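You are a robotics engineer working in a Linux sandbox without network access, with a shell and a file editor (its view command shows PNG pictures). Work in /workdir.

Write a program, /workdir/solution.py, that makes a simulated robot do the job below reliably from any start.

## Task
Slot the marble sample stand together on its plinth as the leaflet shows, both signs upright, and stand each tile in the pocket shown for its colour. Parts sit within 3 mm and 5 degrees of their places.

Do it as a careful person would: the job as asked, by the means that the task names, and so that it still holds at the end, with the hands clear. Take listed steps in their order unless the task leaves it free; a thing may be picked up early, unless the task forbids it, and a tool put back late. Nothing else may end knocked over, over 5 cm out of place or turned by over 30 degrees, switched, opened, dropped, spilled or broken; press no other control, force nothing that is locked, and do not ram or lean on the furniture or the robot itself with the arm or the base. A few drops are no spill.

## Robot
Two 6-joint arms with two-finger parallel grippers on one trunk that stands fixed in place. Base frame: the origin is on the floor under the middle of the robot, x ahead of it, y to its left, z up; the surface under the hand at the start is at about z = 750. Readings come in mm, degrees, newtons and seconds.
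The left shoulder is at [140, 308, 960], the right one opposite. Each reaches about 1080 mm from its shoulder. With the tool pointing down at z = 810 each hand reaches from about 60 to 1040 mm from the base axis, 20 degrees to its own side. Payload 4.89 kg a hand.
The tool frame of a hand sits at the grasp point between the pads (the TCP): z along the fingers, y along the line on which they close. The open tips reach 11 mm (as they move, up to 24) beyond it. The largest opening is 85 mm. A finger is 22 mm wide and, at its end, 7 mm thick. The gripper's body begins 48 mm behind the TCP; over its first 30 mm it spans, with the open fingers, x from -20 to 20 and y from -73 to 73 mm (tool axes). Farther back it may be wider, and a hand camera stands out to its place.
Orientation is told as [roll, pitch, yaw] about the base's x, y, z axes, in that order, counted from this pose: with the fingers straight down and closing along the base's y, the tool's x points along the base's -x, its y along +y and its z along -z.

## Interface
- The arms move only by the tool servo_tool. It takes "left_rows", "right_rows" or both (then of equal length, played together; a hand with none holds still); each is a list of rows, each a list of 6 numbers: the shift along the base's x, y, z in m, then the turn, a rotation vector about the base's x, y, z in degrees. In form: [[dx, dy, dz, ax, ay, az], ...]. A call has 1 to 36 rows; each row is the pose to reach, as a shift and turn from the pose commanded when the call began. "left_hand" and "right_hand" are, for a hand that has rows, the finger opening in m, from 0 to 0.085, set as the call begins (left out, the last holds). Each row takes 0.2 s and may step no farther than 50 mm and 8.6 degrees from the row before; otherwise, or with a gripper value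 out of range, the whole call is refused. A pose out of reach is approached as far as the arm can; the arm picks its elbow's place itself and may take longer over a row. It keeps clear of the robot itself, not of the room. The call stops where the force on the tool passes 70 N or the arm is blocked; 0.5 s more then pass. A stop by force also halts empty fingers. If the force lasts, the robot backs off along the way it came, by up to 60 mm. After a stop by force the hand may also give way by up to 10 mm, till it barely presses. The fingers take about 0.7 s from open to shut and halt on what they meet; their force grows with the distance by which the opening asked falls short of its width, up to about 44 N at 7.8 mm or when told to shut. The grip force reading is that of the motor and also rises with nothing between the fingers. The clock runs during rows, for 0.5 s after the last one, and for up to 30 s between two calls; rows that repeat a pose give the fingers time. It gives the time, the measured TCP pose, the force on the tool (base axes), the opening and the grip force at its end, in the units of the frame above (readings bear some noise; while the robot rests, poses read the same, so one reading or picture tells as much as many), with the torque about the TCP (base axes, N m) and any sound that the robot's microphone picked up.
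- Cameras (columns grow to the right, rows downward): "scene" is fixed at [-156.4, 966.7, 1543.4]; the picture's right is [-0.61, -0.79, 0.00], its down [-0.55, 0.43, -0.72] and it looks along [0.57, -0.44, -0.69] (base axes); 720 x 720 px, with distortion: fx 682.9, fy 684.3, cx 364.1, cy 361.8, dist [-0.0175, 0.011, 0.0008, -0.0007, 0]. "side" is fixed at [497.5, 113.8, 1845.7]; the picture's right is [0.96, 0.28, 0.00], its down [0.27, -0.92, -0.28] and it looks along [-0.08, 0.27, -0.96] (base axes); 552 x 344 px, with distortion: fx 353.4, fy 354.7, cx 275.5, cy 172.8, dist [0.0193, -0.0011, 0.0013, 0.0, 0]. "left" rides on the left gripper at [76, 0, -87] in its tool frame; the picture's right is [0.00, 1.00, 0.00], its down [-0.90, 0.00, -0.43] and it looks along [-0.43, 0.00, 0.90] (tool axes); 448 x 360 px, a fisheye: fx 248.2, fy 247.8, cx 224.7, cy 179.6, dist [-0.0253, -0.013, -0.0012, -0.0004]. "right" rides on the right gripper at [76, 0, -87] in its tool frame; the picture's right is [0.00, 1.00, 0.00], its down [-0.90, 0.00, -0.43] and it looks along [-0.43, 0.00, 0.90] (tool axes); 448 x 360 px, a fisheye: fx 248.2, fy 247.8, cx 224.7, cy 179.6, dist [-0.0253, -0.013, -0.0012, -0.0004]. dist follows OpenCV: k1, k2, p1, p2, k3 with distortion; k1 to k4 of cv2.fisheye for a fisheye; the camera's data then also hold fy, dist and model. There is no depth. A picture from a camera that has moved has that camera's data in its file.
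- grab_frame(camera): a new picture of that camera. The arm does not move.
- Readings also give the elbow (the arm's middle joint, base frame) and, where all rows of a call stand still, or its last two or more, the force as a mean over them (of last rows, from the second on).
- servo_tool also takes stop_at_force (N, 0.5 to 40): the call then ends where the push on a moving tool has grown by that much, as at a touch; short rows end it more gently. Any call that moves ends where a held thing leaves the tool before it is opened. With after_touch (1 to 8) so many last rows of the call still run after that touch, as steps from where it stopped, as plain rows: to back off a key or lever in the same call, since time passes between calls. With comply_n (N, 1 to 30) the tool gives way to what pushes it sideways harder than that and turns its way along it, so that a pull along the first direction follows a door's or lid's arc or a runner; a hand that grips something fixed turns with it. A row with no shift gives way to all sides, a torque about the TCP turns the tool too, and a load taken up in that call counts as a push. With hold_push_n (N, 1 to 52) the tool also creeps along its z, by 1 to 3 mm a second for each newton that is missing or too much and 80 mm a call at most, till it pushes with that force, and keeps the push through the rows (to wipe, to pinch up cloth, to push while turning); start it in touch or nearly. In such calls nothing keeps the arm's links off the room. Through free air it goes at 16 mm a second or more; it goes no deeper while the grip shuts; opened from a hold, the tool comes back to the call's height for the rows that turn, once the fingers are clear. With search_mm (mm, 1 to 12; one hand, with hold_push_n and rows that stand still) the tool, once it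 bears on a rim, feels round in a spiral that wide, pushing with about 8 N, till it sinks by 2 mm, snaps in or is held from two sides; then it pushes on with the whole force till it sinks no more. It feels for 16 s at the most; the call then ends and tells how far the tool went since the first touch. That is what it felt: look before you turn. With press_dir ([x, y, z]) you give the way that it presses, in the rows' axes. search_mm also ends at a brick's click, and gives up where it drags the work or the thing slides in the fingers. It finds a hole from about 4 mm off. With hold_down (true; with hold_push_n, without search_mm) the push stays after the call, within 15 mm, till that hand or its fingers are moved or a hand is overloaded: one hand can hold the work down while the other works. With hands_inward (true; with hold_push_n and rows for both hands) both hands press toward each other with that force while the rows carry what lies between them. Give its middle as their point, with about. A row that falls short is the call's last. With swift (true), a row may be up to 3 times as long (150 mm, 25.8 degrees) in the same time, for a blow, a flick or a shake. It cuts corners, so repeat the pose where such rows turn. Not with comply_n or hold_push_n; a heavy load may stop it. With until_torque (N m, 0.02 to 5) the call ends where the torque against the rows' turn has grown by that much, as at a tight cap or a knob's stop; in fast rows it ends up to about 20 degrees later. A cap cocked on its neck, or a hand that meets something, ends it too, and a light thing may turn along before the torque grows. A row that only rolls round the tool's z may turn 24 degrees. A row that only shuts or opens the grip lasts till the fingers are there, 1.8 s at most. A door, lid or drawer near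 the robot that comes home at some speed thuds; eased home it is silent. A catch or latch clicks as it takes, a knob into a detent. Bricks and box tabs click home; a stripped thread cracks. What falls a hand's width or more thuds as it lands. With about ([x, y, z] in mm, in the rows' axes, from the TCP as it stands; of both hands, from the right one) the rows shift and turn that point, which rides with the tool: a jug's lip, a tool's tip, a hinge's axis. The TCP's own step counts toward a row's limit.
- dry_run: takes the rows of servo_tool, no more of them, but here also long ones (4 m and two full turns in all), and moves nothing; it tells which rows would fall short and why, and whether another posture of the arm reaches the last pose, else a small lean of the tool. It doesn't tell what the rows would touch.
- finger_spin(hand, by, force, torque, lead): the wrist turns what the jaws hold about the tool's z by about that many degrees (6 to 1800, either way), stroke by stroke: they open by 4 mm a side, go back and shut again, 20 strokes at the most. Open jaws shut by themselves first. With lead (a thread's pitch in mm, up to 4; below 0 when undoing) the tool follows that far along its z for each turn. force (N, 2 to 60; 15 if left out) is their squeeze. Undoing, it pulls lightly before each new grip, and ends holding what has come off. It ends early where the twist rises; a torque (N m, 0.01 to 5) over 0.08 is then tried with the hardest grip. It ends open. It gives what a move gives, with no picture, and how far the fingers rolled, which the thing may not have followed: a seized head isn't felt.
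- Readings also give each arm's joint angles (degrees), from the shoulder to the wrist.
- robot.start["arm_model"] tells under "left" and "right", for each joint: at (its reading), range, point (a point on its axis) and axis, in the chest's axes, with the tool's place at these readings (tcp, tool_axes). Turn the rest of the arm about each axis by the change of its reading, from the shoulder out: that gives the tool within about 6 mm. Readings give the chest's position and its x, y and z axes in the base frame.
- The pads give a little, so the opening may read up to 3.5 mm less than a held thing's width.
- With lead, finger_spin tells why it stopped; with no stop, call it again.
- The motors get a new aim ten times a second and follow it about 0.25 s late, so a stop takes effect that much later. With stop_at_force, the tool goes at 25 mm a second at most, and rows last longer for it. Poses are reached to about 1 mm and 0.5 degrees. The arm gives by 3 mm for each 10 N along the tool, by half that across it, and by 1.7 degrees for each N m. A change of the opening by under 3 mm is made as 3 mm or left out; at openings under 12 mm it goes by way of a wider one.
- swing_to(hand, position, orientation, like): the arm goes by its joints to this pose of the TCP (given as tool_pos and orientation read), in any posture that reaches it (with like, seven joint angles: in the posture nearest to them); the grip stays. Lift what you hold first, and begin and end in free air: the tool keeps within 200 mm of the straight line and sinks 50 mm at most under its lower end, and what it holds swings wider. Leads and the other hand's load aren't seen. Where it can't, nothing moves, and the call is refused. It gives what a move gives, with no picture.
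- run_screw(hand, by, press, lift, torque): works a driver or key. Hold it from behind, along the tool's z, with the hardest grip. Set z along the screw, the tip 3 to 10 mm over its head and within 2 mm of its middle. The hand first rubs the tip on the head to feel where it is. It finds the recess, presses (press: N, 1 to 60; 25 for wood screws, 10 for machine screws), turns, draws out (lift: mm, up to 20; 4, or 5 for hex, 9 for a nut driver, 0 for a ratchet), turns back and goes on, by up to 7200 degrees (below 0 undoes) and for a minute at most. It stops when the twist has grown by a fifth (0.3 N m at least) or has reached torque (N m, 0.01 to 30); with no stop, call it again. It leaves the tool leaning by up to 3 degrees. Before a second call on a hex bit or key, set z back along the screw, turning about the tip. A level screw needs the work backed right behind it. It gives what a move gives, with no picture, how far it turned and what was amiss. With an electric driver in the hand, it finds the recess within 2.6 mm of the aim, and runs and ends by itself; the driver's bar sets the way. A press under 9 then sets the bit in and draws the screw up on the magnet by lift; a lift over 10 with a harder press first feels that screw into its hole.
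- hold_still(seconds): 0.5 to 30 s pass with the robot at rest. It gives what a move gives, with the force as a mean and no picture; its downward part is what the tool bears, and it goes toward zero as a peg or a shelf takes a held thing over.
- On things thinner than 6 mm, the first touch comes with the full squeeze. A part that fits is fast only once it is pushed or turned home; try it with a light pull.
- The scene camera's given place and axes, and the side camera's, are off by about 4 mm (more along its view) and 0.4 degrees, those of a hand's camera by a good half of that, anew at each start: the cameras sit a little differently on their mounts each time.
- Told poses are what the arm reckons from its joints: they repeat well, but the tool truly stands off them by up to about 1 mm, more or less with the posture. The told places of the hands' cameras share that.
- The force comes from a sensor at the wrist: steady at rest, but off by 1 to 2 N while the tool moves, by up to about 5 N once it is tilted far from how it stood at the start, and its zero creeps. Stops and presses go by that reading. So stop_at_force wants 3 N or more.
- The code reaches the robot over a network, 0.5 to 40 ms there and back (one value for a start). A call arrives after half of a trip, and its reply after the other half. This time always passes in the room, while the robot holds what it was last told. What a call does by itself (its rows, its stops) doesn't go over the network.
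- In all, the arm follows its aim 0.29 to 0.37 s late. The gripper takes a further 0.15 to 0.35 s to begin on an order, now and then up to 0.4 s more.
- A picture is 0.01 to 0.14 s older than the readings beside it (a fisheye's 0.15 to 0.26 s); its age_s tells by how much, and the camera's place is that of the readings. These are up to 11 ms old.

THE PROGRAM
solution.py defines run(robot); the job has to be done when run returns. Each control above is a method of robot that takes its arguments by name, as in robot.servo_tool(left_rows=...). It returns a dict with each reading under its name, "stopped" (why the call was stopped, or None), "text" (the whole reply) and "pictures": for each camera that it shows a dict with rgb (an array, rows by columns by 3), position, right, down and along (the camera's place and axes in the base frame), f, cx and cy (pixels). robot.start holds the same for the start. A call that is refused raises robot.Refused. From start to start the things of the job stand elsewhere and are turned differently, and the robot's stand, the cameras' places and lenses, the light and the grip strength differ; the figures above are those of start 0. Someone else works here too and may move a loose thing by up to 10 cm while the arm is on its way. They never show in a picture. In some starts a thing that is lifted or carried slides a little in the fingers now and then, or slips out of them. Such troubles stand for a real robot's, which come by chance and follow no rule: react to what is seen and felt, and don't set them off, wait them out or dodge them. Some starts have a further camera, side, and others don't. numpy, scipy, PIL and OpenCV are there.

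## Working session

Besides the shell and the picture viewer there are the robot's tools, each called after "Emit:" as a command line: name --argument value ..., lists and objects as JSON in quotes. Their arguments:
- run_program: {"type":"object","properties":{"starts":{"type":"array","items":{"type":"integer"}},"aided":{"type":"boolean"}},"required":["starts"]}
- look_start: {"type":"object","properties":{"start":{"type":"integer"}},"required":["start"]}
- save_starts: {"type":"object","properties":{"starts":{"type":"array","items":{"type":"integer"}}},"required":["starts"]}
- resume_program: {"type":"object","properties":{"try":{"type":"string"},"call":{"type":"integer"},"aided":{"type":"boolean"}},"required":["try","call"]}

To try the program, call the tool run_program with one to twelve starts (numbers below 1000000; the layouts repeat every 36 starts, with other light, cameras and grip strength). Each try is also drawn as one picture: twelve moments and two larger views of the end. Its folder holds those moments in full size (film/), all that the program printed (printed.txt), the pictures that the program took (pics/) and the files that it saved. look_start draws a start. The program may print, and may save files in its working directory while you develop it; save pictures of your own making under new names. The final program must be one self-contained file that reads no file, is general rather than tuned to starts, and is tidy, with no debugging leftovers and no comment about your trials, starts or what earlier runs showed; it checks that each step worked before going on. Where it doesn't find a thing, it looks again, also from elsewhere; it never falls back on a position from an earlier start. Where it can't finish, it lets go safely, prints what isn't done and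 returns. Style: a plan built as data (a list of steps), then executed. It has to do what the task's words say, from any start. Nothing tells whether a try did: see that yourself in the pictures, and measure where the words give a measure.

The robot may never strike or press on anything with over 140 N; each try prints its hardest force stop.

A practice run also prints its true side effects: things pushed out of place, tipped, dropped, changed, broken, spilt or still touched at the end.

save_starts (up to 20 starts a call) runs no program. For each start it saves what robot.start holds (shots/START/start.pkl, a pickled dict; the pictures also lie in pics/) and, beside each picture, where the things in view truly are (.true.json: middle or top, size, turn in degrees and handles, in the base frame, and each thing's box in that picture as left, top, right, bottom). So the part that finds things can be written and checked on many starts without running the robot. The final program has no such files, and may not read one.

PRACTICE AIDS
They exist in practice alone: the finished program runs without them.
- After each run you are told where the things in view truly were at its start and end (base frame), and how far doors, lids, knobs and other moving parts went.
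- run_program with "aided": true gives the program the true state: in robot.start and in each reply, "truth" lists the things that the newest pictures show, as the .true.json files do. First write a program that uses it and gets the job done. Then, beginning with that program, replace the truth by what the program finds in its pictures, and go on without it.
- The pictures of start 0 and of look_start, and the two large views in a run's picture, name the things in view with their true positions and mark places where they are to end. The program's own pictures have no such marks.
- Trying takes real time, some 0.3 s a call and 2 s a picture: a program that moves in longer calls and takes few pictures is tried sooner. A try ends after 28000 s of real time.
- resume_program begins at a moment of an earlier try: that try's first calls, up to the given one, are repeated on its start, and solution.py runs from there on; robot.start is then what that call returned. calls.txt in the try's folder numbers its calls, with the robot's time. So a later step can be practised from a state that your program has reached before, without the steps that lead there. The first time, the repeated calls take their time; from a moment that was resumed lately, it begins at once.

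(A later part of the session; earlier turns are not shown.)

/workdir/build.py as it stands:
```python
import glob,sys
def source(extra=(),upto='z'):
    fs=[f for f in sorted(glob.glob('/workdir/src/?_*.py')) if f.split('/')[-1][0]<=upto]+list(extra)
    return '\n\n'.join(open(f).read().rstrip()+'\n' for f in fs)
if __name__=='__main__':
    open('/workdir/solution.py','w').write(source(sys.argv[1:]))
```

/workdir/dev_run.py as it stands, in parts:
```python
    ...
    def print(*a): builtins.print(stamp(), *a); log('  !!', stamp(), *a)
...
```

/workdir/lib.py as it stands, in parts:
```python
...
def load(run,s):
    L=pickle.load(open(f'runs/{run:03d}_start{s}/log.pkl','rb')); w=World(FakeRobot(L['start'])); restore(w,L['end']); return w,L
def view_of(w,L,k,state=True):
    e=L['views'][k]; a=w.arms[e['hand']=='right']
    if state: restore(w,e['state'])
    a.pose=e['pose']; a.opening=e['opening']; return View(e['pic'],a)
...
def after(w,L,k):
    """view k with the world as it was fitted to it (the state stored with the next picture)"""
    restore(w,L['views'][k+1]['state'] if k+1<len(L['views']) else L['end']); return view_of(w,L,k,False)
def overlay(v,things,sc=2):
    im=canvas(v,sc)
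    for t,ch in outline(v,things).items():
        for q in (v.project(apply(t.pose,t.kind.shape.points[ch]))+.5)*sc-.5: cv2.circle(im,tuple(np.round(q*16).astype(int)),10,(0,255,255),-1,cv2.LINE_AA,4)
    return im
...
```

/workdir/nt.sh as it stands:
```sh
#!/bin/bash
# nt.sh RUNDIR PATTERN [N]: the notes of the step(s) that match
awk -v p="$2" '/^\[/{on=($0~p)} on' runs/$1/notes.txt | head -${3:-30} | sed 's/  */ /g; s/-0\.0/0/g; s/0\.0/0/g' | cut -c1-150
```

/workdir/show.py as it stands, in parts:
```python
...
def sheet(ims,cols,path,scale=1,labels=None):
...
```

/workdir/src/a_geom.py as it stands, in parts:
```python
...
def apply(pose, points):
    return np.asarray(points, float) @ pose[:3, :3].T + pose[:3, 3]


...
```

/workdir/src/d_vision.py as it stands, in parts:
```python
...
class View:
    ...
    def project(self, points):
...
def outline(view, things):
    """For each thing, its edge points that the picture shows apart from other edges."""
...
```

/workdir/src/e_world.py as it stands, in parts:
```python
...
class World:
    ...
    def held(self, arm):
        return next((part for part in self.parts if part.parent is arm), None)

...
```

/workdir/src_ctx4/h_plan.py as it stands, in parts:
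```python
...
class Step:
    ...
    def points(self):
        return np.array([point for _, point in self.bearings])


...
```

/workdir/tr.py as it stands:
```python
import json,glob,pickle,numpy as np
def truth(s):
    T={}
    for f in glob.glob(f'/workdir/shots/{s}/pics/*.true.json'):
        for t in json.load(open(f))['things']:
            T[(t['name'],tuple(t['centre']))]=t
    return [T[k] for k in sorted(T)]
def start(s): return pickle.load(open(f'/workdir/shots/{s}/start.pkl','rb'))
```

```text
truly, at the start (base frame, mm): slate plinth middle [734.0, -104.0, 760.0], turned -141.0 degrees; stepped side middle [1056.0, 162.0, 829.0], turned -143.0 degrees; stepped side middle [455.0, -396.0, 829.0], turned -134.0 degrees; sample rail middle [832.0, 239.0, 774.0], turned -157.0 degrees; white marble tile middle [603.0, -295.0, 784.0], turned -134.0 degrees; pink marble tile middle [959.0, 158.0, 784.0], turned -143.0 degrees; yellow marble tile middle [493.0, -322.0, 784.0], turned -134.0 degrees; sample rail middle [902.0, 201.0, 774.0], turned -143.0 degrees; red marble tile middle [925.0, 45.0, 784.0], turned -143.0 degrees; green marble tile middle [516.0, -212.0, 784.0], turned -134.0 degrees; blue marble tile middle [1001.0, 102.0, 784.0], turned -143.0 degrees; sample rail middle [469.0, -170.0, 774.0], turned -127.0 degrees; orange marble tile middle [536.0, -363.0, 784.0], turned -134.0 degrees; purple marble tile middle [560.0, -253.0, 784.0], turned -134.0 degrees; black marble tile middle [883.0, 101.0, 784.0], turned -143.0 degrees; header sign middle [597.0, -394.0, 779.0], turned -134.0 degrees
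truly, at the end (base frame, mm): slate plinth middle [734.0, -104.0, 760.0], turned -141.0 degrees; stepped side middle [655.0, -177.0, 833.0], turned -141.0 degrees; stepped side middle [822.0, -41.0, 833.0], turned -141.0 degrees; sample rail middle [733.0, -103.0, 811.0], turned 39.0 degrees; white marble tile middle [762.0, -33.0, 816.0], turned 39.0 degrees; pink marble tile middle [710.0, -75.0, 816.0], turned -140.0 degrees; yellow marble tile middle [659.0, -117.0, 816.0], turned 39.0 degrees; sample rail middle [756.0, -131.0, 835.0], turned -141.0 degrees; red marble tile middle [785.0, -61.0, 840.0], turned -141.0 degrees; green marble tile middle [734.0, -102.0, 840.0], turned 39.0 degrees; blue marble tile middle [683.0, -144.0, 840.0], turned -141.0 degrees; sample rail middle [711.0, -75.0, 787.0], turned -141.0 degrees; orange marble tile middle [807.0, -89.0, 864.0], turned 39.0 degrees; purple marble tile middle [756.0, -131.0, 864.0], turned 40.0 degrees; black marble tile middle [705.0, -173.0, 864.0], turned -140.0 degrees; header sign middle [771.0, -150.0, 911.0], turned 39.0 degrees
[385s #213 v59] the orange tile: the orange tile has slid, or its place has moved
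[504s #295 v85] the blue tile: the blue tile has slid, or its place has moved
[580s #340 v98] the white tile: the white tile has slid, or its place has moved
[616s #363 v105] the yellow tile: the yellow tile has slid, or its place has moved
[655s #388 v113]    [655s #388] stopped: stopped in row 14 (left hand): the force on the tool changed by as much as was asked; the commanded pose now lies on the row's line, as far along as the tool got
[698s #413 v121] The stand is complete.

start 11: the program ran to its end; ended at 654 s after 350 calls; force stops 0; side effects: none; picture: runs/014_start11/film.png
truly, at the start (base frame, mm): slate plinth middle [758.0, -35.0, 760.0], turned 105.0 degrees; stepped side middle [1050.0, 235.0, 829.0], turned -135.0 degrees; stepped side middle [455.0, -323.0, 829.0], turned -137.0 degrees; sample rail middle [852.0, 292.0, 774.0], turned -135.0 degrees; white marble tile middle [607.0, -230.0, 784.0], turned -137.0 degrees; pink marble tile middle [954.0, 217.0, 784.0], turned -135.0 degrees; yellow marble tile middle [496.0, -250.0, 784.0], turned -137.0 degrees; sample rail middle [892.0, 251.0, 774.0], turned -135.0 degrees; red marble tile middle [937.0, 101.0, 784.0], turned -135.0 degrees; green marble tile middle [525.0, -142.0, 784.0], turned -137.0 degrees; blue marble tile middle [1004.0, 168.0, 784.0], turned -135.0 degrees; sample rail middle [422.0, -95.0, 773.0], turned 65.0 degrees; orange marble tile middle [537.0, -294.0, 784.0], turned -137.0 degrees; purple marble tile middle [566.0, -186.0, 784.0], turned -137.0 degrees; black marble tile middle [887.0, 150.0, 784.0], turned -135.0 degrees; header sign middle [596.0, -328.0, 779.0], turned -137.0 degrees
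truly, at the end (base frame, mm): slate plinth middle [758.0, -35.0, 760.0], turned 105.0 degrees; stepped side middle [725.0, 68.0, 833.0], turned 105.0 degrees; stepped side middle [779.0, -141.0, 833.0], turned 105.0 degrees; sample rail middle [795.0, -26.0, 787.0], turned -75.0 degrees; white marble tile middle [607.0, -230.0, 784.0], turned -137.0 degrees; pink marble tile middle [954.0, 217.0, 784.0], turned -135.0 degrees; yellow marble tile middle [496.0, -250.0, 784.0], turned -137.0 degrees; sample rail middle [760.0, -35.0, 811.0], turned 105.0 degrees; red marble tile middle [937.0, 101.0, 784.0], turned -135.0 degrees; green marble tile middle [525.0, -142.0, 784.0], turned -137.0 degrees; blue marble tile middle [1004.0, 168.0, 784.0], turned -135.0 degrees; sample rail middle [722.0, -45.0, 839.0], turned 105.0 degrees; orange marble tile middle [564.0, 10.0, 780.0], turned 105.0 degrees; purple marble tile middle [566.0, -186.0, 784.0], turned -137.0 degrees; black marble tile middle [887.0, 150.0, 784.0], turned -135.0 degrees; header sign middle [701.0, -50.0, 911.0], turned 105.0 degrees
[394s #218 v61] the orange tile: the orange tile does not go in
[410s #229 v64] the orange tile: the orange tile does not go in
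[413s #232 v65] the orange tile: the orange tile has slid, or its place has moved
[416s #235 v66] the orange tile: the orange tile has slid, or its place has moved
[419s #238 v67] the orange tile: the orange tile has slid, or its place has moved
[422s #241 v68] the orange tile: the orange tile has slid, or its place has moved
[433s #248 v70]    [433s #248] stopped: stopped in row 3 (right hand): the force on the tool changed by as much as was asked; the commanded pose now lies on the row's line, as far along as the tool got
[447s #255 v71] the orange tile: the orange tile is not where it was
[480s #273 v77]    [480s #273] stopped: stopped in row 12 (left hand): the force on the tool changed by as much as was asked; the commanded pose now lies on the row's line, as far along as the tool got
[543s #301 v82] the orange tile: the orange tile does not go in
[594s #322 v85] the orange tile: the orange tile does not go in
[635s #340 v88] the orange tile: the orange tile does not go in
[636s #341 v88] the orange tile could not be fitted
[645s #346 v90]    [645s #346] stopped: stopped in row 13 (left hand): the force on the tool changed by as much as was asked; the commanded pose now lies on the row's line, as far along as the tool got
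[654s #350 v90] Not done: the orange tile, the black tile, the purple tile, the red tile, the blue tile, the green tile, the white tile, the yellow tile, the pink tile

start 14: the program ran to its end; ended at 609 s after 356 calls; force stops 0; side effects: none; picture: runs/014_start14/film.png
truly, at the start (base frame, mm): slate plinth middle [495.0, 460.0, 760.0], turned -92.0 degrees; stepped side middle [534.0, 850.0, 829.0], turned -90.0 degrees; stepped side middle [520.0, 47.0, 829.0], turned -83.0 degrees; sample rail middle [321.0, 771.0, 774.0], turned 78.0 degrees; white marble tile middle [532.0, 225.0, 784.0], turned -83.0 degrees; pink marble tile middle [478.0, 770.0, 784.0], turned -90.0 degrees; yellow marble tile middle [485.0, 123.0, 784.0], turned -83.0 degrees; sample rail middle [410.0, 750.0, 774.0], turned -90.0 degrees; red marble tile middle [548.0, 675.0, 784.0], turned -90.0 degrees; green marble tile middle [413.0, 209.0, 784.0], turned -83.0 degrees; blue marble tile middle [548.0, 770.0, 784.0], turned -90.0 degrees; sample rail middle [378.0, 189.0, 774.0], turned 96.0 degrees; orange marble tile middle [544.0, 130.0, 784.0], turned -83.0 degrees; purple marble tile middle [473.0, 217.0, 784.0], turned -83.0 degrees; black marble tile middle [478.0, 675.0, 784.0], turned -90.0 degrees; header sign middle [606.0, 159.0, 779.0], turned -83.0 degrees
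truly, at the end (base frame, mm): slate plinth middle [495.0, 460.0, 760.0], turned -92.0 degrees; stepped side middle [506.0, 567.0, 833.0], turned -92.0 degrees; stepped side middle [497.0, 352.0, 833.0], turned -92.0 degrees; sample rail middle [493.0, 460.0, 811.0], turned -92.0 degrees; white marble tile middle [460.0, 528.0, 816.0], turned -93.0 degrees; pink marble tile middle [457.0, 461.0, 816.0], turned 87.0 degrees; yellow marble tile middle [455.0, 396.0, 816.0], turned 87.0 degrees; sample rail middle [457.0, 461.0, 787.0], turned -92.0 degrees; red marble tile middle [496.0, 526.0, 840.0], turned 88.0 degrees; green marble tile middle [493.0, 460.0, 840.0], turned -93.0 degrees; blue marble tile middle [490.0, 394.0, 840.0], turned 87.0 degrees; sample rail middle [528.0, 458.0, 835.0], turned 88.0 degrees; orange marble tile middle [531.0, 525.0, 864.0], turned 88.0 degrees; purple marble tile middle [528.0, 459.0, 864.0], turned -92.0 degrees; black marble tile middle [526.0, 392.0, 864.0], turned 88.0 degrees; header sign middle [554.0, 457.0, 911.0], turned -92.0 degrees
[609s #356 v106] The stand is complete.

start 19: the program ran to its end; ended at 547 s after 342 calls; force stops 0; side effects: none; picture: runs/014_start19/film.png
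truly, at the start (base frame, mm): slate plinth middle [613.0, 409.0, 760.0], turned -39.0 degrees; stepped side middle [642.0, 801.0, 829.0], turned -88.0 degrees; stepped side middle [595.0, -3.0, 829.0], turned -95.0 degrees; sample rail middle [420.0, 774.0, 773.0], turned -104.0 degrees; white marble tile middle [644.0, 168.0, 784.0], turned -95.0 degrees; pink marble tile middle [590.0, 719.0, 784.0], turned -88.0 degrees; yellow marble tile middle [577.0, 78.0, 784.0], turned -95.0 degrees; sample rail middle [523.0, 697.0, 774.0], turned -88.0 degrees; red marble tile middle [663.0, 626.0, 784.0], turned -88.0 degrees; green marble tile middle [525.0, 178.0, 784.0], turned -95.0 degrees; blue marble tile middle [660.0, 721.0, 784.0], turned -88.0 degrees; sample rail middle [459.0, 108.0, 774.0], turned -95.0 degrees; orange marble tile middle [637.0, 74.0, 784.0], turned -95.0 degrees; purple marble tile middle [585.0, 173.0, 784.0], turned -95.0 degrees; black marble tile middle [593.0, 624.0, 784.0], turned -88.0 degrees; header sign middle [703.0, 88.0, 779.0], turned -95.0 degrees
truly, at the end (base frame, mm): slate plinth middle [613.0, 409.0, 760.0], turned -39.0 degrees; stepped side middle [534.0, 482.0, 833.0], turned -39.0 degrees; stepped side middle [702.0, 346.0, 833.0], turned -39.0 degrees; sample rail middle [635.0, 436.0, 835.0], turned -39.0 degrees; white marble tile middle [539.0, 421.0, 816.0], turned -39.0 degrees; pink marble tile middle [590.0, 380.0, 816.0], turned -39.0 degrees; yellow marble tile middle [642.0, 339.0, 816.0], turned -39.0 degrees; sample rail middle [613.0, 408.0, 811.0], turned -39.0 degrees; red marble tile middle [561.0, 449.0, 840.0], turned -39.0 degrees; green marble tile middle [613.0, 408.0, 840.0], turned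 -39.0 degrees; blue marble tile middle [664.0, 367.0, 840.0], turned -39.0 degrees; sample rail middle [590.0, 380.0, 787.0], turned 141.0 degrees; orange marble tile middle [584.0, 477.0, 864.0], turned -38.0 degrees; purple marble tile middle [635.0, 436.0, 864.0], turned -39.0 degrees; black marble tile middle [686.0, 395.0, 864.0], turned -39.0 degrees; header sign middle [650.0, 455.0, 911.0], turned -39.0 degrees
[547s #342 v106] The stand is complete.

start 26: the program ran to its end; ended at 646 s after 376 calls; force stops 0; side effects: none; picture: runs/014_start26/film.png
truly, at the start (base frame, mm): slate plinth middle [502.0, 494.0, 760.0], turned 83.0 degrees; stepped side middle [539.0, 899.0, 829.0], turned -86.0 degrees; stepped side middle [503.0, 104.0, 829.0], turned -90.0 degrees; sample rail middle [366.0, 787.0, 774.0], turned -86.0 degrees; white marble tile middle [537.0, 280.0, 784.0], turned -90.0 degrees; pink marble tile middle [489.0, 816.0, 784.0], turned -86.0 degrees; yellow marble tile middle [477.0, 184.0, 784.0], turned -90.0 degrees; sample rail middle [423.0, 791.0, 774.0], turned -86.0 degrees; red marble tile middle [566.0, 726.0, 784.0], turned -86.0 degrees; green marble tile middle [417.0, 279.0, 784.0], turned -90.0 degrees; blue marble tile middle [559.0, 820.0, 784.0], turned -86.0 degrees; sample rail middle [338.0, 248.0, 774.0], turned -100.0 degrees; orange marble tile middle [537.0, 185.0, 784.0], turned -90.0 degrees; purple marble tile middle [477.0, 279.0, 784.0], turned -90.0 degrees; black marble tile middle [496.0, 721.0, 784.0], turned -86.0 degrees; header sign middle [602.0, 205.0, 779.0], turned -90.0 degrees
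truly, at the end (base frame, mm): slate plinth middle [502.0, 494.0, 760.0], turned 83.0 degrees; stepped side middle [483.0, 387.0, 833.0], turned 83.0 degrees; stepped side middle [509.0, 602.0, 833.0], turned 83.0 degrees; sample rail middle [540.0, 489.0, 787.0], turned -97.0 degrees; white marble tile middle [532.0, 424.0, 816.0], turned 84.0 degrees; pink marble tile middle [540.0, 490.0, 816.0], turned 83.0 degrees; yellow marble tile middle [547.0, 555.0, 816.0], turned 83.0 degrees; sample rail middle [468.0, 498.0, 835.0], turned 83.0 degrees; red marble tile middle [496.0, 429.0, 840.0], turned 83.0 degrees; green marble tile middle [504.0, 494.0, 840.0], turned 83.0 degrees; blue marble tile middle [511.0, 559.0, 840.0], turned 83.0 degrees; sample rail middle [504.0, 494.0, 811.0], turned 83.0 degrees; orange marble tile middle [460.0, 432.0, 864.0], turned 83.0 degrees; purple marble tile middle [468.0, 498.0, 864.0], turned 84.0 degrees; black marble tile middle [476.0, 564.0, 864.0], turned 83.0 degrees; header sign middle [443.0, 501.0, 911.0], turned 83.0 degrees
[447s #254 v71] the red tile: the red tile has slid, or its place has moved
[581s #337 v96] the yellow tile: the yellow tile has slid, or its place has moved
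[646s #376 v108] The stand is complete.

start 30: the program ran to its end; ended at 944 s after 514 calls; force stops 0; side effects: none; picture: runs/014_start30/film.png
truly, at the start (base frame, mm): slate plinth middle [759.0, -67.0, 760.0], turned 52.0 degrees; stepped side middle [1048.0, 213.0, 829.0], turned -140.0 degrees; stepped side middle [457.0, -318.0, 829.0], turned -136.0 degrees; sample rail middle [809.0, 236.0, 774.0], turned 41.0 degrees; white marble tile middle [607.0, -222.0, 784.0], turned -136.0 degrees; pink marble tile middle [951.0, 204.0, 784.0], turned -140.0 degrees; yellow marble tile middle [497.0, -244.0, 784.0], turned -136.0 degrees; sample rail middle [892.0, 243.0, 774.0], turned -140.0 degrees; red marble tile middle [923.0, 89.0, 784.0], turned -140.0 degrees; green marble tile middle [524.0, -135.0, 784.0], turned -136.0 degrees; blue marble tile middle [996.0, 150.0, 784.0], turned -140.0 degrees; sample rail middle [398.0, -129.0, 774.0], turned -140.0 degrees; orange marble tile middle [539.0, -288.0, 784.0], turned -136.0 degrees; purple marble tile middle [566.0, -178.0, 784.0], turned -136.0 degrees; black marble tile middle [878.0, 143.0, 784.0], turned -140.0 degrees; header sign middle [598.0, -320.0, 779.0], turned -136.0 degrees
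truly, at the end (base frame, mm): slate plinth middle [758.0, -67.0, 760.0], turned 52.0 degrees; stepped side middle [820.0, 22.0, 833.0], turned 52.0 degrees; stepped side middle [687.0, -147.0, 833.0], turned 52.0 degrees; sample rail middle [731.0, -45.0, 835.0], turned 52.0 degrees; white marble tile middle [747.0, -142.0, 816.0], turned 52.0 degrees; pink marble tile middle [788.0, -90.0, 816.0], turned 52.0 degrees; yellow marble tile middle [829.0, -38.0, 816.0], turned -128.0 degrees; sample rail middle [760.0, -68.0, 811.0], turned -128.0 degrees; red marble tile middle [719.0, -119.0, 840.0], turned 52.0 degrees; green marble tile middle [760.0, -67.0, 840.0], turned -128.0 degrees; blue marble tile middle [800.0, -16.0, 840.0], turned -128.0 degrees; sample rail middle [788.0, -90.0, 787.0], turned 52.0 degrees; orange marble tile middle [691.0, -97.0, 864.0], turned -128.0 degrees; purple marble tile middle [731.0, -45.0, 864.0], turned -129.0 degrees; black marble tile middle [772.0, 7.0, 864.0], turned 51.0 degrees; header sign middle [712.0, -30.0, 911.0], turned -128.0 degrees
[195s #91 v28]    [195s #91] stopped: stopped in row 13 (left hand): the force on the tool changed by as much as was asked; the commanded pose now lies on the row's line, as far along as the tool got
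[525s #286 v80] the red tile: the red tile has slid, or its place has moved
[530s #291 v82] the red tile: the red tile has slid, or its place has moved
[575s #310 v85] the red tile: the red tile does not go in
[620s #329 v88] the red tile: the red tile does not go in
[630s #333 v89] the red tile: the red tile has slid, or its place has moved
[634s #335 v89]    [634s #335] stopped: stopped in row 10 (left hand): the held thing left the tool; the commanded pose is now the measured one
[634s #335 v89] the red tile: the left arm was stopped: stopped in row 10 (left hand): the held thing left the tool; the commanded pose is now the measured one
[666s #353 v95]    [666s #353] stopped: stopped in row 13 (left hand): the force on the tool changed by as much as was asked; the commanded pose now lies on the row's line, as far along as the tool got
[722s #385 v104] the blue tile: the blue tile has slid, or its place has moved
[732s #391 v106]    [732s #391] stopped: stopped in row 13 (left hand): the force on the tool changed by as much as was asked; the commanded pose now lies on the row's line, as far along as the tool got
[887s #483 v134]    [887s #483] stopped: stopped in row 13 (left hand): the force on the tool changed by as much as was asked; the commanded pose now lies on the row's line, as far along as the tool got
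[910s #496 v137] the pink tile: the pink tile has slid, or its place has moved
[944s #514 v143] The stand is complete.
```

```bash
cd /workdir && cp -r src src_ctx5; ./nt.sh 014_start11 'back rail|header|orange' 70
```

```text
[283s #151 v44] the back rail l final c0.2 w22 drop0 tip (0 0 8.0) way (0 0 -1.0)
 [286s #153 v45] confirm 0.79 (0.2 -1.5 -0.7)(0.1 -0.4 -0.3) z-0.6 tilt10.2 ERR(-0.1 -0.1 -0.9)t11/10
 [287s #155 v46] confirm 0.78 (0 -0.2 0)(-0.4 0.1 0) z-0.8 tilt10.6 ERR(0 -0.2 -0.9)t11/11
 [292s #158 v46] held w22.0 F (-0.4 -0.5 -0.9)
 [296s #160 v47] in hand 0.90 (0.1 -0.1 0)(0 0.1 -0.1) ERR(0.5 -0.5 -0.3)t0/0
 [296s #160 v47] stand 0.88 (0 -0.2 0)(0 0 -0.1)
 [298s #162 v48] in hand 0.92 (-0.1 0 -0.1)(0 0.1 0) ERR(0.3 0.2 -1.0)t0/0
 [298s #162 v48] stand 0.89 (0.2 0.2 -0.6)(0.1 0 -0.1)
 [300s #163 v48] give 0.2 F (0.4 0 0.2) M (0.2 0.6 0.1) at (-0.3 0.1 19.2 -0.4 0.2 12.5)
 [302s #164 v48] give -0.2 F (0.5 0 -0.3) M (0 0.8 0) at (0.1 0.2 13.0 0.1 0.2 13.1)
 [303s #165 v48] give 0.4 F (0.3 0.8 0.4) M (-1.1 0.4 -0.1) at (0.2 0 10.4 0.2 0.1 10.2)
 [305s #166 v48] give 0.3 F (0.3 -0.2 0.2) M (0.7 0.3 0) at (0.1 -0.3 10.4 0.1 -0.3 5.7)
 [306s #167 v48] give -0.1 F (2.2 0.3 0.6) M (0.3 2.2 -0.5) at (-0.4 0.2 5.2 -0.4 -0.1 4.6)
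 [308s #168 v48] give 0.4 F (0.5 -0.2 0.5) M (0.7 0.5 -0.3) at (-0.1 0.3 2.8 -0.1 0 2.2)
 [310s #169 v48] give 1.4 F (-0.1 0.6 3.9) M (-0.6 0 -0.9) at (-0.4 -0.1 1.1 -0.4 0 0.2)
 [310s #170 v49] in hand 0.92 (0 0 0)(0 0.1 0.1) ERR(-0.3 -0.5 -0.1)t0/0
 [316s #174 v50] stand 0.89 (0 -0.2 0.3)(-0.1 0 0.1)
 [316s #174 v50] stand 0.89 (0 0 -0.1)(0 0 0)
 [316s #174 v50] seat the back rail True 0.85/0.85 (-0.3 -0.1 0)(0 0 0.1) ERR(-0.1 -0.8 -0.6)t0/0
[316s #174 v50] the header sign r final c0.4 w6 drop0 tip (-35.0 0 18.0) way (0 0 -1.0)
 [326s #178 v51] confirm 0.57 (-0.4 -0.1 0)(0 0 0.1) z4.0 tilt0 ERR(0.7 -1.7 0)t0/0
 [327s #180 v52] confirm 0.49 (0 0.6 0)(0 0 0.1) z4.0 tilt0 ERR(0.8 -1.1 0)t0/0
 [333s #183 v52] held w5.9 F (0.1 0.4 -0.8)
 [343s #187 v53] in hand 0.73 (-0.2 0 0)(0 0 0.1) ERR(2.0 0.9 -0.5)t0/0
 [343s #187 v53] stand 0.88 (1.3 0.8 0.2)(0 0.1 -0.1)
 [344s #189 v54] in hand 0.73 (0 0 0)(0 0 0) ERR(2.3 0.9 0)t0/0
 [344s #189 v54] stand 0.87 (0 0.1 0.4)(0 0 0)
 [346s #190 v54] give -0.1 F (-0.3 -0.1 -0.4) M (0.2 -0.3 -0.3) at (-0.3 0.2 19.7 -0.4 0.2 24.7)
 [348s #191 v54] give 0.2 F (-0.4 -0.5 -0.3) M (0.8 -0.4 -0.3) at (0.2 0.5 19.3 0.2 0.4 19.3)
 [350s #192 v54] give -0.1 F (-0.6 0 -0.4) M (0.1 -0.8 -0.3) at (0.3 0.3 17.1 0.3 0.3 17.1)
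 [352s #193 v54] give 0.1 F (0.7 0.6 0.1) M (-0.4 -0.3 0.1) at (-0.1 -0.4 5.2 -0.4 0.4 16.3)
 [353s #194 v54] give 0.3 F (1.1 0.2 -0.4) M (1.2 -0.5 -0.2) at (-0.4 0 4.9 -0.4 -0.8 4.6)
 [355s #195 v54] give 0.1 F (0.9 0.6 0.3) M (0.2 -1.0 -0.4) at (0.3 0.6 3.1 0.3 -0.2 2.8)
 [356s #196 v54] give 0.1 F (0.7 0.6 0) M (-0.1 -1.6 -0.3) at (0.3 0.2 0.3 0.3 -0.6 0)
 [356s #197 v55] in hand 0.72 (0 0 0)(0 0 0) ERR(2.7 0.8 -0.3)t0/0
 [363s #201 v56] stand 0.74 (-0.2 -0.4 -1.0)(0.1 0 0.1)
 [363s #201 v56] stand 0.75 (0 0 0)(0 0 0)
 [363s #201 v56] seat the header sign True 0.69/0.69 (0 0.1 0)(0 0 0.2) ERR(2.1 0.2 -0.4)t0/0
[363s #201 v56] the orange tile r final c2.7 w54 drop0 tip (0 0 30) way (0 0.3 -1.0)
 [368s #203 v57] confirm 0.46 (-0.1 -0.3 0)(0 0 0.3) z4.0 tilt0 ERR(-0.3 0.5 0)t0/0
 [369s #205 v58] confirm 0.74 (0.9 0 0)(1.2 -0.6 0) z3.6 tilt1.3 ERR(0.2 -0.2 0)t0/1
 [375s #208 v58] held w53.9 F (0.8 0.2 -2.0)
 [379s #210 v59] in hand 0.83 (0.4 0 0.3)(0 0.3 0) ERR(1.4 -0.1 -0.5)t2/1
 [379s #210 v59] stand 0.83 (-0.2 -0.2 0.5)(0 0 -0.1)
 [380s #212 v60] in hand 0.39 (0.3 0 0.1)(0 0.4 0) ERR(1.2 0.4 0.2)t2/0
 [380s #212 v60] stand 0.88 (0.1 -0.1 -0.1)(0 0 0)
 [383s #213 v60] give 1.4 F (-1.9 -0.6 4.5) M (0.9 0.5 0.2) at (0.1 0.6 12.2 0.1 0.8 12.3)
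 [387s #214 v60] give 0 F (-1.1 0 0) M (0 -0.2 0.1) at (-0.2 0 10.1 -0.2 0.2 10)
 [389s #215 v60] give 0.1 F (-0.9 0.3 0.3) M (-0.5 -0.3 0.2) at (0 0.2 7.5 0 0.4 7.4)
 [391s #216 v60] give 0.8 F (-0.4 0.1 2.5) M (0.3 -0.2 0.3) at (0 0.2 0.4 0 0.4 0.4)
 [391s #217 v61] in hand 0.42 (-4.0 -0.1 -8.1)(0 5.8 0) ERR(1.6 0.9 0.3)t2/0 ERR(1.5 -2.1 8.2)t2/6
 !! [394s #218 v61] the orange tile: the orange tile does not go in
[395s #219 v61] the orange tile r final c4.7 w54 drop0 tip (0 2.1 22.1) way (0 0.1 -1.0)
 [396s #221 v62] in hand 0.35 (0.1 0 -0.1)(0 0 0) ERR(0.6 -2.2 8.1)t8/0
 [396s #221 v62] stand 0.74 (-0.6 -1.4 0.2)(-0.1 0 0.2)
 [398s #223 v63] in hand 0.37 (-0.1 0 0)(-0.1 -0.2 0) ERR(1.4 -2.3 8.0)t8/0
 [398s #223 v63] stand 0.79 (0.2 0.3 0)(0 0 -0.1)
 [400s #224 v63] give 1.0 F (-1.8 -0.2 3.3) M (-0.9 1.1 1.2) at (-0.3 0.7 12.0 -0.3 1.1 12.1)
 [401s #225 v63] give 1.7 F (-2.8 -0.7 5.1) M (-2.0 1.3 0.9) at (0.3 0.4 10.8 0.3 0.7 10.9)
 [406s #226 v63] give 0.7 F (-0.2 0 2.2) M (0.4 0.3 0.2) at (0.1 0.2 8.4 0.1 0.4 8.5)
 [408s #227 v63] give 4.6 F (0.1 -0.7 14.9) M (0.7 1.8 -0.2) at (0.3 -0.5 7.4 0.3 -0.4 7.7)
 [408s #228 v64] in hand 0.45 (2.7 0 -1.3)(0 8.6 0) ERR(0.8 -3.2 7.6)t5/0 ERR(0.8 2.6 9.2)t5/9
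 !! [410s #229 v64] the orange tile: the orange tile does not go in
[412s #230 v64] the orange tile r final c4.6 w54 drop0 tip (0 -3.6 20.5) way (0 0 -1.0)
 [413s #232 v65] in hand 0.36 (6.0 0 1.9)(0 2.7 0) ERR(1.2 2.7 9.7)t14/0 ERR(1.2 9.6 7.6)t14/3
 [413s #232 v65] stand 0.59 (0.2 0 -0.1)(0.1 0 0.2)
 !! [413s #232 v65] the orange tile: the orange tile has slid, or its place has moved
[415s #233 v65] the orange tile r final c3.1 w54 drop0 tip (0 -10.5 22.7) way (0 0 -1.0)
 [416s #235 v66] in hand 0.36 (5.7 0 -2.8)(0 4.7 0) ERR(0.6 10.2 7.0)t17/0 ERR(0.6 17.9 8.9)t17/5
 [416s #235 v66] stand 0.54 (0 0 -0.2)(0 0 0)
```

```bash
cd /workdir && cat > ovh.py <<'E'
# ovh.py RUN START k... : held part before (cyan) / after (red), cropped
from lib import *
w,L=load(int(sys.argv[1]),int(sys.argv[2])); ims=[]
for k in map(int,sys.argv[3:]):
    v=view_of(w,L,k); a=w.arms[L['views'][k]['hand']=='right']; h=w.held(a)
    v2=copy.copy(v); v2.rgb=255*(v.rgb/255)**.8
    im=overlay(v2,[h],1.5); v=after(w,L,k)
    if h.parent is a:
      for t,ch in outline(v,[h]).items():
        for q in (v.project(apply(t.pose,t.kind.shape.points[ch]))+.5)*1.5-.5: cv2.circle(im,tuple(np.round(q*16).astype(int)),10,(255,0,0),-1,cv2.LINE_AA,4)
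    ims.append(im[60:520,120:560])
sheet(ims,min(4,len(ims)),'v/a.png')
E
python ovh.py 14 11 59 60 61 62
```

```text
(no output)
```

View /workdir/v/a.png

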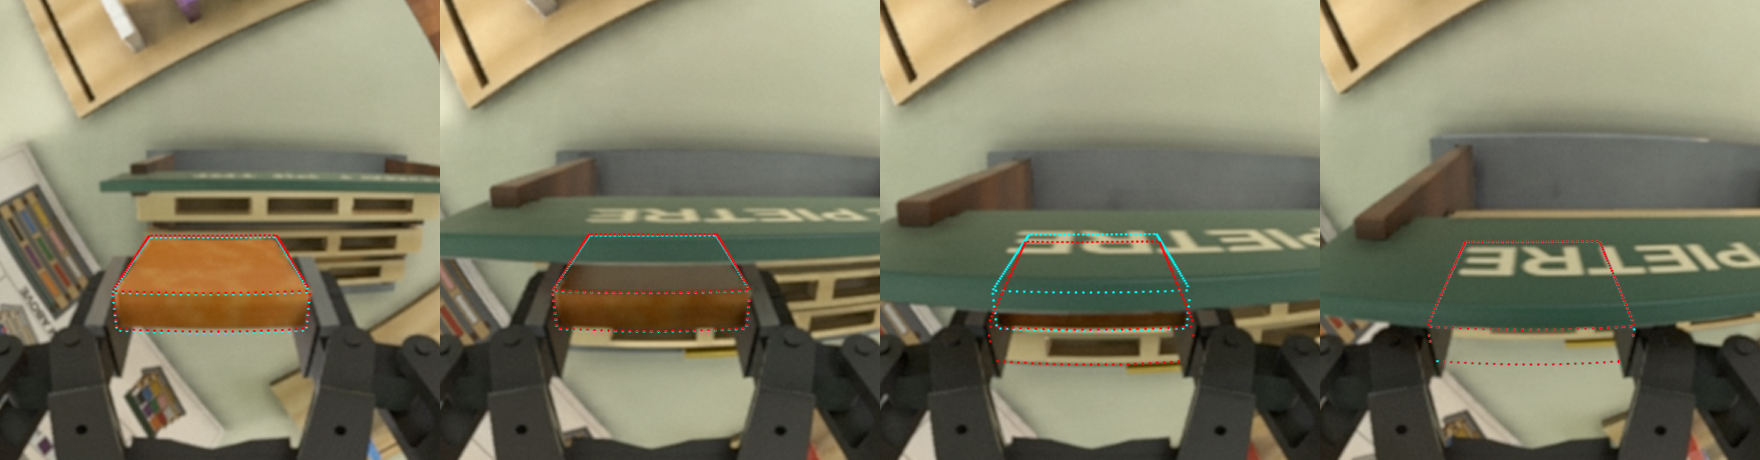

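```bash
cd /workdir && ./nt.sh 014_start1 'purple' 60 | grep -v 'stand 0\.[6-9]' | cut -c1-135
```

```text
[400s #231 v66] the purple tile r final c4.6 w54 drop8 tip (0 -3.0 48.0) way (0 0 -1.0)
 [407s #234 v67] confirm 0.64 (-0.2 0.1 0)(0 0 -0.4) z4.0 tilt0 ERR(0.4 0.3 0)t0/0
 [408s #236 v68] confirm 0.71 (-0.1 0.4 0.1)(0 0 -0.4) z4.2 tilt0 ERR(0.3 0.7 0.2)t0/0
 [413s #239 v68] held w54.0 F (0.5 -0.2 -2.5)
 !! [414s #240 v68] [414s #240] stopped: stopped in row 4 (right hand): the held thing left the tool; the commanded pose is now the mea
 !! [414s #240 v68] the purple tile: the right arm was stopped: stopped in row 4 (right hand): the held thing left the tool; the comman
 [421s #245 v70] seek True []
[421s #245 v70] the purple tile r final c4.6 w54 drop8 tip (0 -3.0 48.0) way (0 0 -1.0)
 [425s #247 v71] confirm 0.29 gone
 !! [425s #247 v71] the purple tile: the purple tile is not where it was
 [430s #251 v73] seek True []
[430s #251 v73] the purple tile r final c4.6 w54 drop8 tip (0 -3.0 48.0) way (0 0 -1.0)
 [434s #253 v74] confirm 0.40 (-0.1 0.8 -3.4)(-0.3 -0.3 0.2) z4.0 tilt0 ERR(2.3 1.6 -4.0)t9/0
 [435s #255 v75] confirm 0.42 (-0.3 1.2 0)(0 0 -1.8) z4.0 tilt0 ERR(1.9 2.9 -4.0)t9/0
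 !! [440s #259 v75] the purple tile: the fingers did not close on the purple tile
 [444s #263 v77] seek True []
[444s #263 v77] the purple tile r final c4.6 w54 drop8 tip (0 -3.0 48.0) way (0 0 -1.0)
 [447s #265 v78] confirm 0.59 (-1.2 0.3 -0.5)(-0.3 0.3 -2.6) z6.5 tilt0.8 ERR(3.2 1.4 -1.1)t9/1
 [448s #267 v79] confirm 0.51 (0.8 2.4 -2.8)(0.6 -0.6 -1.3) z4.0 tilt0 ERR(3.6 3.5 -4.0)t9/0
 !! [454s #271 v79] the purple tile: the fingers did not close on the purple tile
 [460s #275 v81] seek True []
[460s #275 v81] the purple tile r STAGE c7.3 w12 drop0 tip (0 0 40) way (0.7 0 -0.7)
 [467s #278 v82] confirm 0.49 (1.6 -1.0 -1.5)(-1.1 2.2 -0.4) z12.0 tilt0 ERR(-1.0 -0.6 -1.5)t9/0
 [468s #280 v83] confirm 0.48 (0 -0.1 -0.6)(-0.2 0 0) z12.1 tilt0 ERR(-1.1 -0.6 -2.1)t9/0
 [474s #283 v83] held w12.1 F (-0.2 0.4 0.2)
 [481s #286 v84] in hand 0.56 (0 0 -0.1)(0 0 0) ERR(-0.8 0.5 -1.3)t99/0
 [483s #288 v85] in hand 0.58 (0 0 -0.1)(0 0 0) ERR(-0.5 0.4 -1.4)t99/0
 !! [487s #289 v85] [487s #289] stopped: stopped in row 16 (right hand): the force on the tool changed by as much as was asked; the com
[490s #291 v85] the purple tile r final c4.6 w54 drop8 tip (0 -3.0 48.0) way (0 0 -1.0)
 [494s #293 v86] confirm 0.33 gone
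 !! [494s #293 v86] the purple tile: the purple tile is not where it was
 [500s #297 v88] seek True []
[500s #297 v88] the purple tile l STAGE c7.4 w12 drop0 tip (0 0 20) way (0.7 0 0.7)
 [512s #302 v89] confirm 0.75 (-0.5 0 -0.1)(-0.3 0.4 0.4) z0 tilt0 ERR(0 0.5 -0.4)t90/0
 [514s #304 v90] confirm 0.76 (0 0.2 0)(0.2 0 0) z0 tilt0 ERR(0 0.6 -0.4)t90/0
 [520s #307 v90] held w12.1 F (-0.7 0 -4.2)
 [524s #309 v91] in hand 0.78 (0.4 0 0.1)(0 0.1 0) ERR(-0.1 0.4 0.1)t0/0
 [526s #311 v92] in hand 0.78 (0 0 0)(0 0 0) ERR(0 0.1 -0.6)t0/0
 !! [530s #312 v92] [530s #312] stopped: stopped in row 14 (left hand): the force on the tool changed by as much as was asked; the comm
[533s #314 v92] the purple tile r final c4.6 w54 drop8 tip (0 -3.0 48.0) way (0 0 -1.0)
 [542s #318 v93] confirm 0.75 (0.4 0.7 -0.5)(0 0 0.6) z0.1 tilt0 ERR(0.6 0.1 0.1)t0/0
 [544s #320 v94] confirm 0.72 (-0.2 0.3 0)(0 0 0) z0 tilt0 ERR(0.3 0.4 0)t0/0
 [548s #323 v94] held w54.0 F (0.3 0 -2.0)
 [552s #325 v95] in hand 0.82 (-0.5 0.1 0.7)(-0.1 1.3 0) ERR(0.3 0.7 0.2)t1/0 ERR(0.1 0.4 -0.5)t1/1
 [554s #327 v96] in hand 0.80 (0.8 0 -0.5)(0.1 -1.4 0.1) ERR(-0.4 0.4 -0.1)t1/0 ERR(-0.4 0.5 0.5)t1/1
 [556s #328 v96] give -0.1 F (-0.7 1.0 -0.4) M (-0.9 0.1 0) at (-0.3 0 9.8 -0.3 0 9.8)
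 [557s #329 v96] give -0.1 F (-0.5 0.8 -0.4) M (-0.8 -0.5 0.1) at (-0.2 0.1 7.9 -0.2 0 7.9)
 [559s #330 v96] give -0.1 F (-0.5 0.8 -0.5) M (-0.8 -0.4 0) at (-0.2 0.1 8.0 -0.2 0 8.0)
 [559s #331 v97] in hand 0.69 (0 0 -0.2)(0 0.2 0) ERR(0.4 0.1 0.4)t0/0
 [562s #334 v98] seat the purple tile True 0.76/0.76 (-0.6 -0.2 0)(0 0 0) ERR(0 -0.7 0.5)t0/0
```

```bash
cd /workdir && for s in 0 1 2 3 5 7 9 11 14 19 26 30; do awk -v s=$s '/^\[/{h=$0} /held w/{w=$0} /!!.*stopped: stopped.*held thing left/ && !/arm was/{print s, substr(h,1,110); print "     ", w, " ==> ", $2,$3,$4, $9,$10,$11}' runs/014_start$s/notes.txt; done | sed 's/  */ /g'; grep -n -A1 -E '^ *(239|240)\b' runs/014_start1/calls.txt | cut -c1-300 | head
```

```text
1 [400s #231 v66] the purple tile r final c4.6 w54 drop8 tip (0.0 -3.0 48.0) way (-0.0 0.0 -1.0)
 [413s #239 v68] held w54.0 F (0.5 -0.2 -2.5) ==> [414s #240 v68] in row 4
1 [590s #353 v104] the blue tile l final c1.3 w54 drop0 tip (0.0 3.0 30.0) way (0.0 0.5 -0.9)
 [600s #360 v106] held w54.0 F (-0.1 0.5 -2.1) ==> [601s #361 v106] in row 5
1 [655s #394 v116] the green tile r final c4.6 w54 drop8 tip (-0.0 -3.0 48.0) way (-0.0 0.0 -1.0)
 [667s #402 v118] held w54.0 F (-0.2 0.4 -3.2) ==> [669s #403 v118] in row 4
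1 [677s #408 v120] the green tile r final c4.6 w54 drop8 tip (-0.0 -3.0 48.0) way (-0.0 0.0 -1.0)
 [691s #416 v122] held w54.0 F (-0.2 0.2 -2.3) ==> [692s #417 v122] in row 4
2 [334s #183 v52] the back rail l STAGE c502.0 w25 drop0 tip (33.0 -3.0 12.5) way (0.1 -1.0 0.0)
 [320s #175 v50] held w24.8 F (-0.1 -0.3 -0.6) ==> [344s #190 v54] in row 4
7 [168s #85 v27] the front rail l final c0.9 w22 drop0 tip (0.0 -0.0 12.5) way (0.1 -0.0 -1.0)
 [142s #69 v22] held w9.9 F (-0.5 0.1 -0.3) ==> [182s #93 v29] in row 4
7 [458s #261 v72] the purple tile l final c4.6 w54 drop8 tip (-0.0 -3.0 48.0) way (-0.0 0.0 -1.0)
 [468s #268 v74] held w54.1 F (-0.2 0.0 -0.8) ==> [471s #269 v74] in row 10
7 [536s #308 v86] the red tile l final c0.2 w54 drop0 tip (-0.0 0.0 30.0) way (0.0 0.1 -1.0)
 [548s #315 v88] held w54.1 F (-0.5 0.8 -1.7) ==> [552s #316 v88] in row 13
30 [631s #334 v89] the red tile l final c4.9 w54 drop4 tip (-0.0 -2.0 21.9) way (-0.0 -0.1 -1.0)
 [520s #282 v78] held w53.9 F (0.6 0.9 -1.7) ==> [634s #335 v89] in row 10
239:239 413.1 s servo_tool
240:240 414.4 s servo_tool
241-241 415.6 s servo_tool
```

```bash
cd /workdir && for s in 0 1 2 3 5 7 9 11 14 19 26 30; do echo "== $s"; grep 'in hand' runs/014_start$s/notes.txt | grep -E 'ERR.*ERR' | sed 's/  */ /g; s/-0\.0/0/g; s/0\.0/0/g' | awk '{print}' | cut -c1-140 | python -c "
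import sys,re
for l in sys.stdin:
    e=re.findall(r'ERR\(([^)]*)\)t(\d+)/(\d+)',l)
    import numpy as np
    a,b=[np.linalg.norm([float(x) for x in m[0].split()]) for m in e]
    if max(a,b)>2 or max(abs(int(m[1])-int(m[2])) for m in e)>2: print(l.rstrip())
"; done
```

```text
== 0
== 1
 [397s #228 v65] in hand 0.55 (-1.9 0 -2.2)(0 -0.8 0) ERR(0.2 0.1 0)t0/0 ERR(0.2 2.0 2.5)t0/1
== 2
 [124s #57 v18] in hand 0.70 (0.5 0 1.1)(0 -4.9 0) ERR(0.7 -3.1 2.5)t5/0 ERR(0.7 0 -0.2)t5/5
 [199s #101 v32] in hand 0.89 (-0.2 0 2.9)(0 0 -0.1) ERR(-0.7 0.9 2.4)t0/0 ERR(-0.8 1.0 -0.5)t0/0
 [240s #124 v37] in hand 0.87 (0.3 0.2 2.6)(-0.1 0.2 0.2) ERR(-0.5 0.7 2.8)t0/0 ERR(-0.9 0.9 0.2)t0/0
 [389s #214 v63] in hand 0.72 (-0.3 0.1 -0.5)(0 1.9 0.1) ERR(-0.3 2.2 -0.1)t90/0 ERR(0.1 1.6 -0.1)t90/2
 [621s #352 v100] in hand 0.63 (1.3 0.1 3.5)(-0.1 1.1 0) ERR(-0.5 0.5 3.9)t1/0 ERR(-0.6 -0.7 0.1)t1/1
 [624s #355 v101] in hand 0.63 (-0.6 0.2 0.5)(-0.1 -1.7 -0.1) ERR(-0.3 -1.7 1.1)t1/0 ERR(-0.5 -0.3 0.8)t1/1
 [653s #374 v107] in hand 0.69 (0 0.1 5.5)(0 -0.5 0) ERR(0.4 0.1 4.1)t1/0 ERR(0.5 -0.2 -1.5)t1/0
 [664s #383 v110] in hand 0.45 (5.5 0 4.1)(0 -2.3 0) ERR(0.3 -0.7 -1.1)t0/0 ERR(0.3 3.3 -5.0)t0/2
 [758s #441 v129] in hand 0.66 (1.1 0 -0.3)(0 -2.5 0) ERR(0.1 0.9 0.1)t0/0 ERR(0.1 0.3 0.3)t0/3
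 [842s #497 v147] in hand 0.58 (1.0 0.1 -1.4)(0 -3.4 -0.1) ERR(0.3 0.8 -0.3)t0/0 ERR(0.3 -0.6 1.0)t0/4
 [888s #514 v149] in hand 0.58 (-2.8 -0.1 0.4)(0.1 14.0 0) ERR(1.0 -5.7 -0.8)t14/0 ERR(0.9 0.6 0.4)t14/14
== 3
== 5
 [411s #233 v65] in hand 0.59 (0.5 0 -0.9)(0 -3.8 0) ERR(0.5 0.1 0.5)t0/0 ERR(0.4 1.4 1.6)t0/4
== 7
 [146s #71 v23] in hand 0.73 (2.8 0 2.3)(0 -4.2 0.2) ERR(-0.3 1.5 5.1)t4/0 ERR(-0.4 -0.9 0.9)t4/4
 [324s #181 v52] in hand 0.71 (-5.3 0.1 5.4)(0 -0.1 0) ERR(10.5 0.2 3.3)t3/0 ERR(5.2 0.2 -2.0)t3/0
 [372s #203 v55] in hand 0.74 (-5.0 -0.1 5.2)(0 0 0) ERR(4.5 0.1 -4.8)t0/0 ERR(-0.5 0.1 -9.9)t0/0
 [415s #231 v62] in hand 0.73 (1.6 0.1 6.4)(0 -0.6 0) ERR(0.3 0.2 6.9)t0/0 ERR(0.2 -0.3 0.4)t0/0
 [495s #283 v79] in hand 0.78 (-1.9 0 2.3)(0 3.5 -0.1) ERR(-0.3 1.9 0.2)t176/0 ERR(-0.3 -0.2 -1.3)t176/3
== 9
 [385s #213 v59] in hand 0.75 (0.3 0 5.9)(0 0 0) ERR(0 0.7 5.4)t1/0 ERR(0 1.2 -0.5)t1/0
 [502s #293 v84] in hand 0.66 (1.2 0.1 0.8)(0 -3.5 -0.1) ERR(0.2 0.4 0.7)t0/0 ERR(0.2 0.9 -0.1)t0/4
 [504s #295 v85] in hand 0.64 (-2.3 0.2 -0.2)(-0.1 6.3 0) ERR(0 0.7 -0.9)t3/0 ERR(-0.3 0.5 -0.3)t3/6
 [519s #305 v88] in hand 0.45 (0.2 0 0.6)(0 -5.3 0) ERR(-0.2 1.0 0.3)t3/0 ERR(-0.3 2.7 0.5)t3/5
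 [580s #340 v98] in hand 0.84 (0 0 6.0)(0 0.6 0) ERR(-0.2 1.0 5.2)t1/0 ERR(-0.2 0.8 -0.8)t1/1
 [616s #363 v105] in hand 0.79 (0.1 0 9.6)(0 0.4 0) ERR(0.5 1.4 9.2)t0/0 ERR(0.5 1.2 -0.4)t0/0
 [627s #372 v108] in hand 0.78 (0.3 0 0.1)(0 -2.2 0) ERR(0.3 1.3 -0.1)t1/0 ERR(0.3 2.2 -0.1)t1/2
== 11
 [391s #217 v61] in hand 0.42 (-4.0 -0.1 -8.1)(0 5.8 0) ERR(1.6 0.9 0.3)t2/0 ERR(1.5 -2.1 8.2)t2/6
 [408s #228 v64] in hand 0.45 (2.7 0 -1.3)(0 8.6 0) ERR(0.8 -3.2 7.6)t5/0 ERR(0.8 2.6 9.2)t5/9
 [413s #232 v65] in hand 0.36 (6.0 0 1.9)(0 2.7 0) ERR(1.2 2.7 9.7)t14/0 ERR(1.2 9.6 7.6)t14/3
 [416s #235 v66] in hand 0.36 (5.7 0 -2.8)(0 4.7 0) ERR(0.6 10.2 7.0)t17/0 ERR(0.6 17.9 8.9)t17/5
 [419s #238 v67] in hand 0.40 (3.9 0 -3.2)(0 7.5 0.1) ERR(0.8 17.7 8.8)t21/0 ERR(0.9 24.8 10.4)t21/8
 [422s #241 v68] in hand 0.30 (0.8 0 -6.4)(0 9.0 0) ERR(0.6 24.7 11.2)t29/0 ERR(0.6 31.2 15.7)t29/9
 [477s #272 v77] in hand 0.83 (-0.8 0 0.8)(0 0.1 0) ERR(-0.1 -0.1 -0.1)t180/0 ERR(-0.2 -0.6 0.9)t180/0
 [592s #321 v85] in hand 0.78 (0.1 0 0)(0 1.1 0) ERR(0 0 -0.1)t180/0 ERR(0.1 -0.6 -0.2)t180/1
 [596s #325 v86] in hand 0.75 (0 0 0.2)(0 -1.2 0) ERR(0.5 -0.1 -0.3)t179/0 ERR(0.5 0.5 -0.4)t179/1
 [633s #339 v88] in hand 0.79 (-0.2 0.1 0)(0 1.3 0) ERR(0.5 0 0)t180/0 ERR(0.4 -0.4 -0.1)t180/1
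== 14
 [558s #328 v97] in hand 0.77 (0 0 0.1)(0 -2.2 0) ERR(-0.6 0.6 -1.4)t1/0 ERR(-0.6 1.4 -1.3)t1/2
 [591s #348 v103] in hand 0.80 (-1.4 0.1 0.8)(-0.1 3.2 0) ERR(-0.6 -0.1 -0.6)t0/0 ERR(-0.7 -0.7 -1.6)t0/3
== 19
 [502s #316 v97] in hand 0.82 (-0.1 0 0.3)(0 -3.1 0) ERR(-0.2 0.9 0.5)t1/0 ERR(-0.1 2.1 0.3)t1/3
== 26
 [447s #254 v71] in hand 0.51 (3.4 0.1 13.1)(-0.1 0.9 0) ERR(-0.2 0.3 14.4)t0/0 ERR(-0.3 -1.6 1.0)t0/1
 [450s #257 v72] in hand 0.82 (-0.7 0.1 1.0)(-0.1 -1.0 0) ERR(0.2 -2.0 1.7)t1/0 ERR(0.1 -0.5 0.9)t1/1
 [581s #337 v96] in hand 0.74 (0.8 0.1 9.6)(0 0.2 -0.1) ERR(-0.2 0.8 9.8)t0/0 ERR(-0.3 0 0.2)t0/0
== 30
 [525s #286 v80] in hand 0.31 (0.3 0 -6.4)(0 0 0) ERR(0.5 0.5 0.1)t0/0 ERR(0.5 1.7 6.4)t0/0
 [530s #291 v82] in hand 0.28 (-4.9 0 -5.5)(0 -0.5 0) ERR(0.3 0.9 6.9)t0/0 ERR(0.3 -3.4 12.9)t0/1
 [619s #328 v88] in hand 0.17 (-4.0 0 -3.9)(0 -2.0 0) ERR(0.1 -2.3 12.3)t1/0 ERR(0.1 -6.6 16.5)t1/2
 [630s #333 v89] in hand 0.37 (6.3 0 8.1)(0 2.5 0) ERR(-0.7 -6.7 17.1)t1/0 ERR(-0.7 -0.6 8.2)t1/3
 [697s #372 v100] in hand 0.76 (1.4 0.1 -1.8)(0 1.3 0.1) ERR(0.2 -0.6 0.3)t180/0 ERR(0.3 -0.5 2.9)t180/1
 [722s #385 v104] in hand 0.72 (3.9 0 5.5)(0 0 0) ERR(0 -0.3 7.4)t0/0 ERR(0.1 -0.9 0.7)t0/0
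 [785s #424 v116] in hand 0.68 (0.3 0.1 2.8)(0 0.1 0) ERR(0.1 0.3 3.2)t0/0 ERR(0.1 0 0.5)t0/0
 [817s #442 v121] in hand 0.73 (-1.2 0 2.0)(0 1.4 0) ERR(0.3 1.3 -0.1)t0/0 ERR(0.3 2.2 -2.1)t0/1
 [825s #448 v123] in hand 0.77 (-0.6 -0.1 0.5)(0.1 -1.3 0) ERR(0.7 1.8 -2.1)t1/0 ERR(0.7 2.8 -2.5)t1/1
 [853s #466 v129] in hand 0.74 (-1.6 0 1.5)(0 -1.3 -0.1) ERR(-0.2 0.3 0.4)t0/0 ERR(-0.2 2.3 -1.1)t0/1
 [910s #496 v137] in hand 0.73 (-0.7 0.2 7.7)(-0.2 0 -0.1) ERR(-0.3 -0.9 8.3)t0/0 ERR(-0.7 -0.1 0.5)t0/0
```

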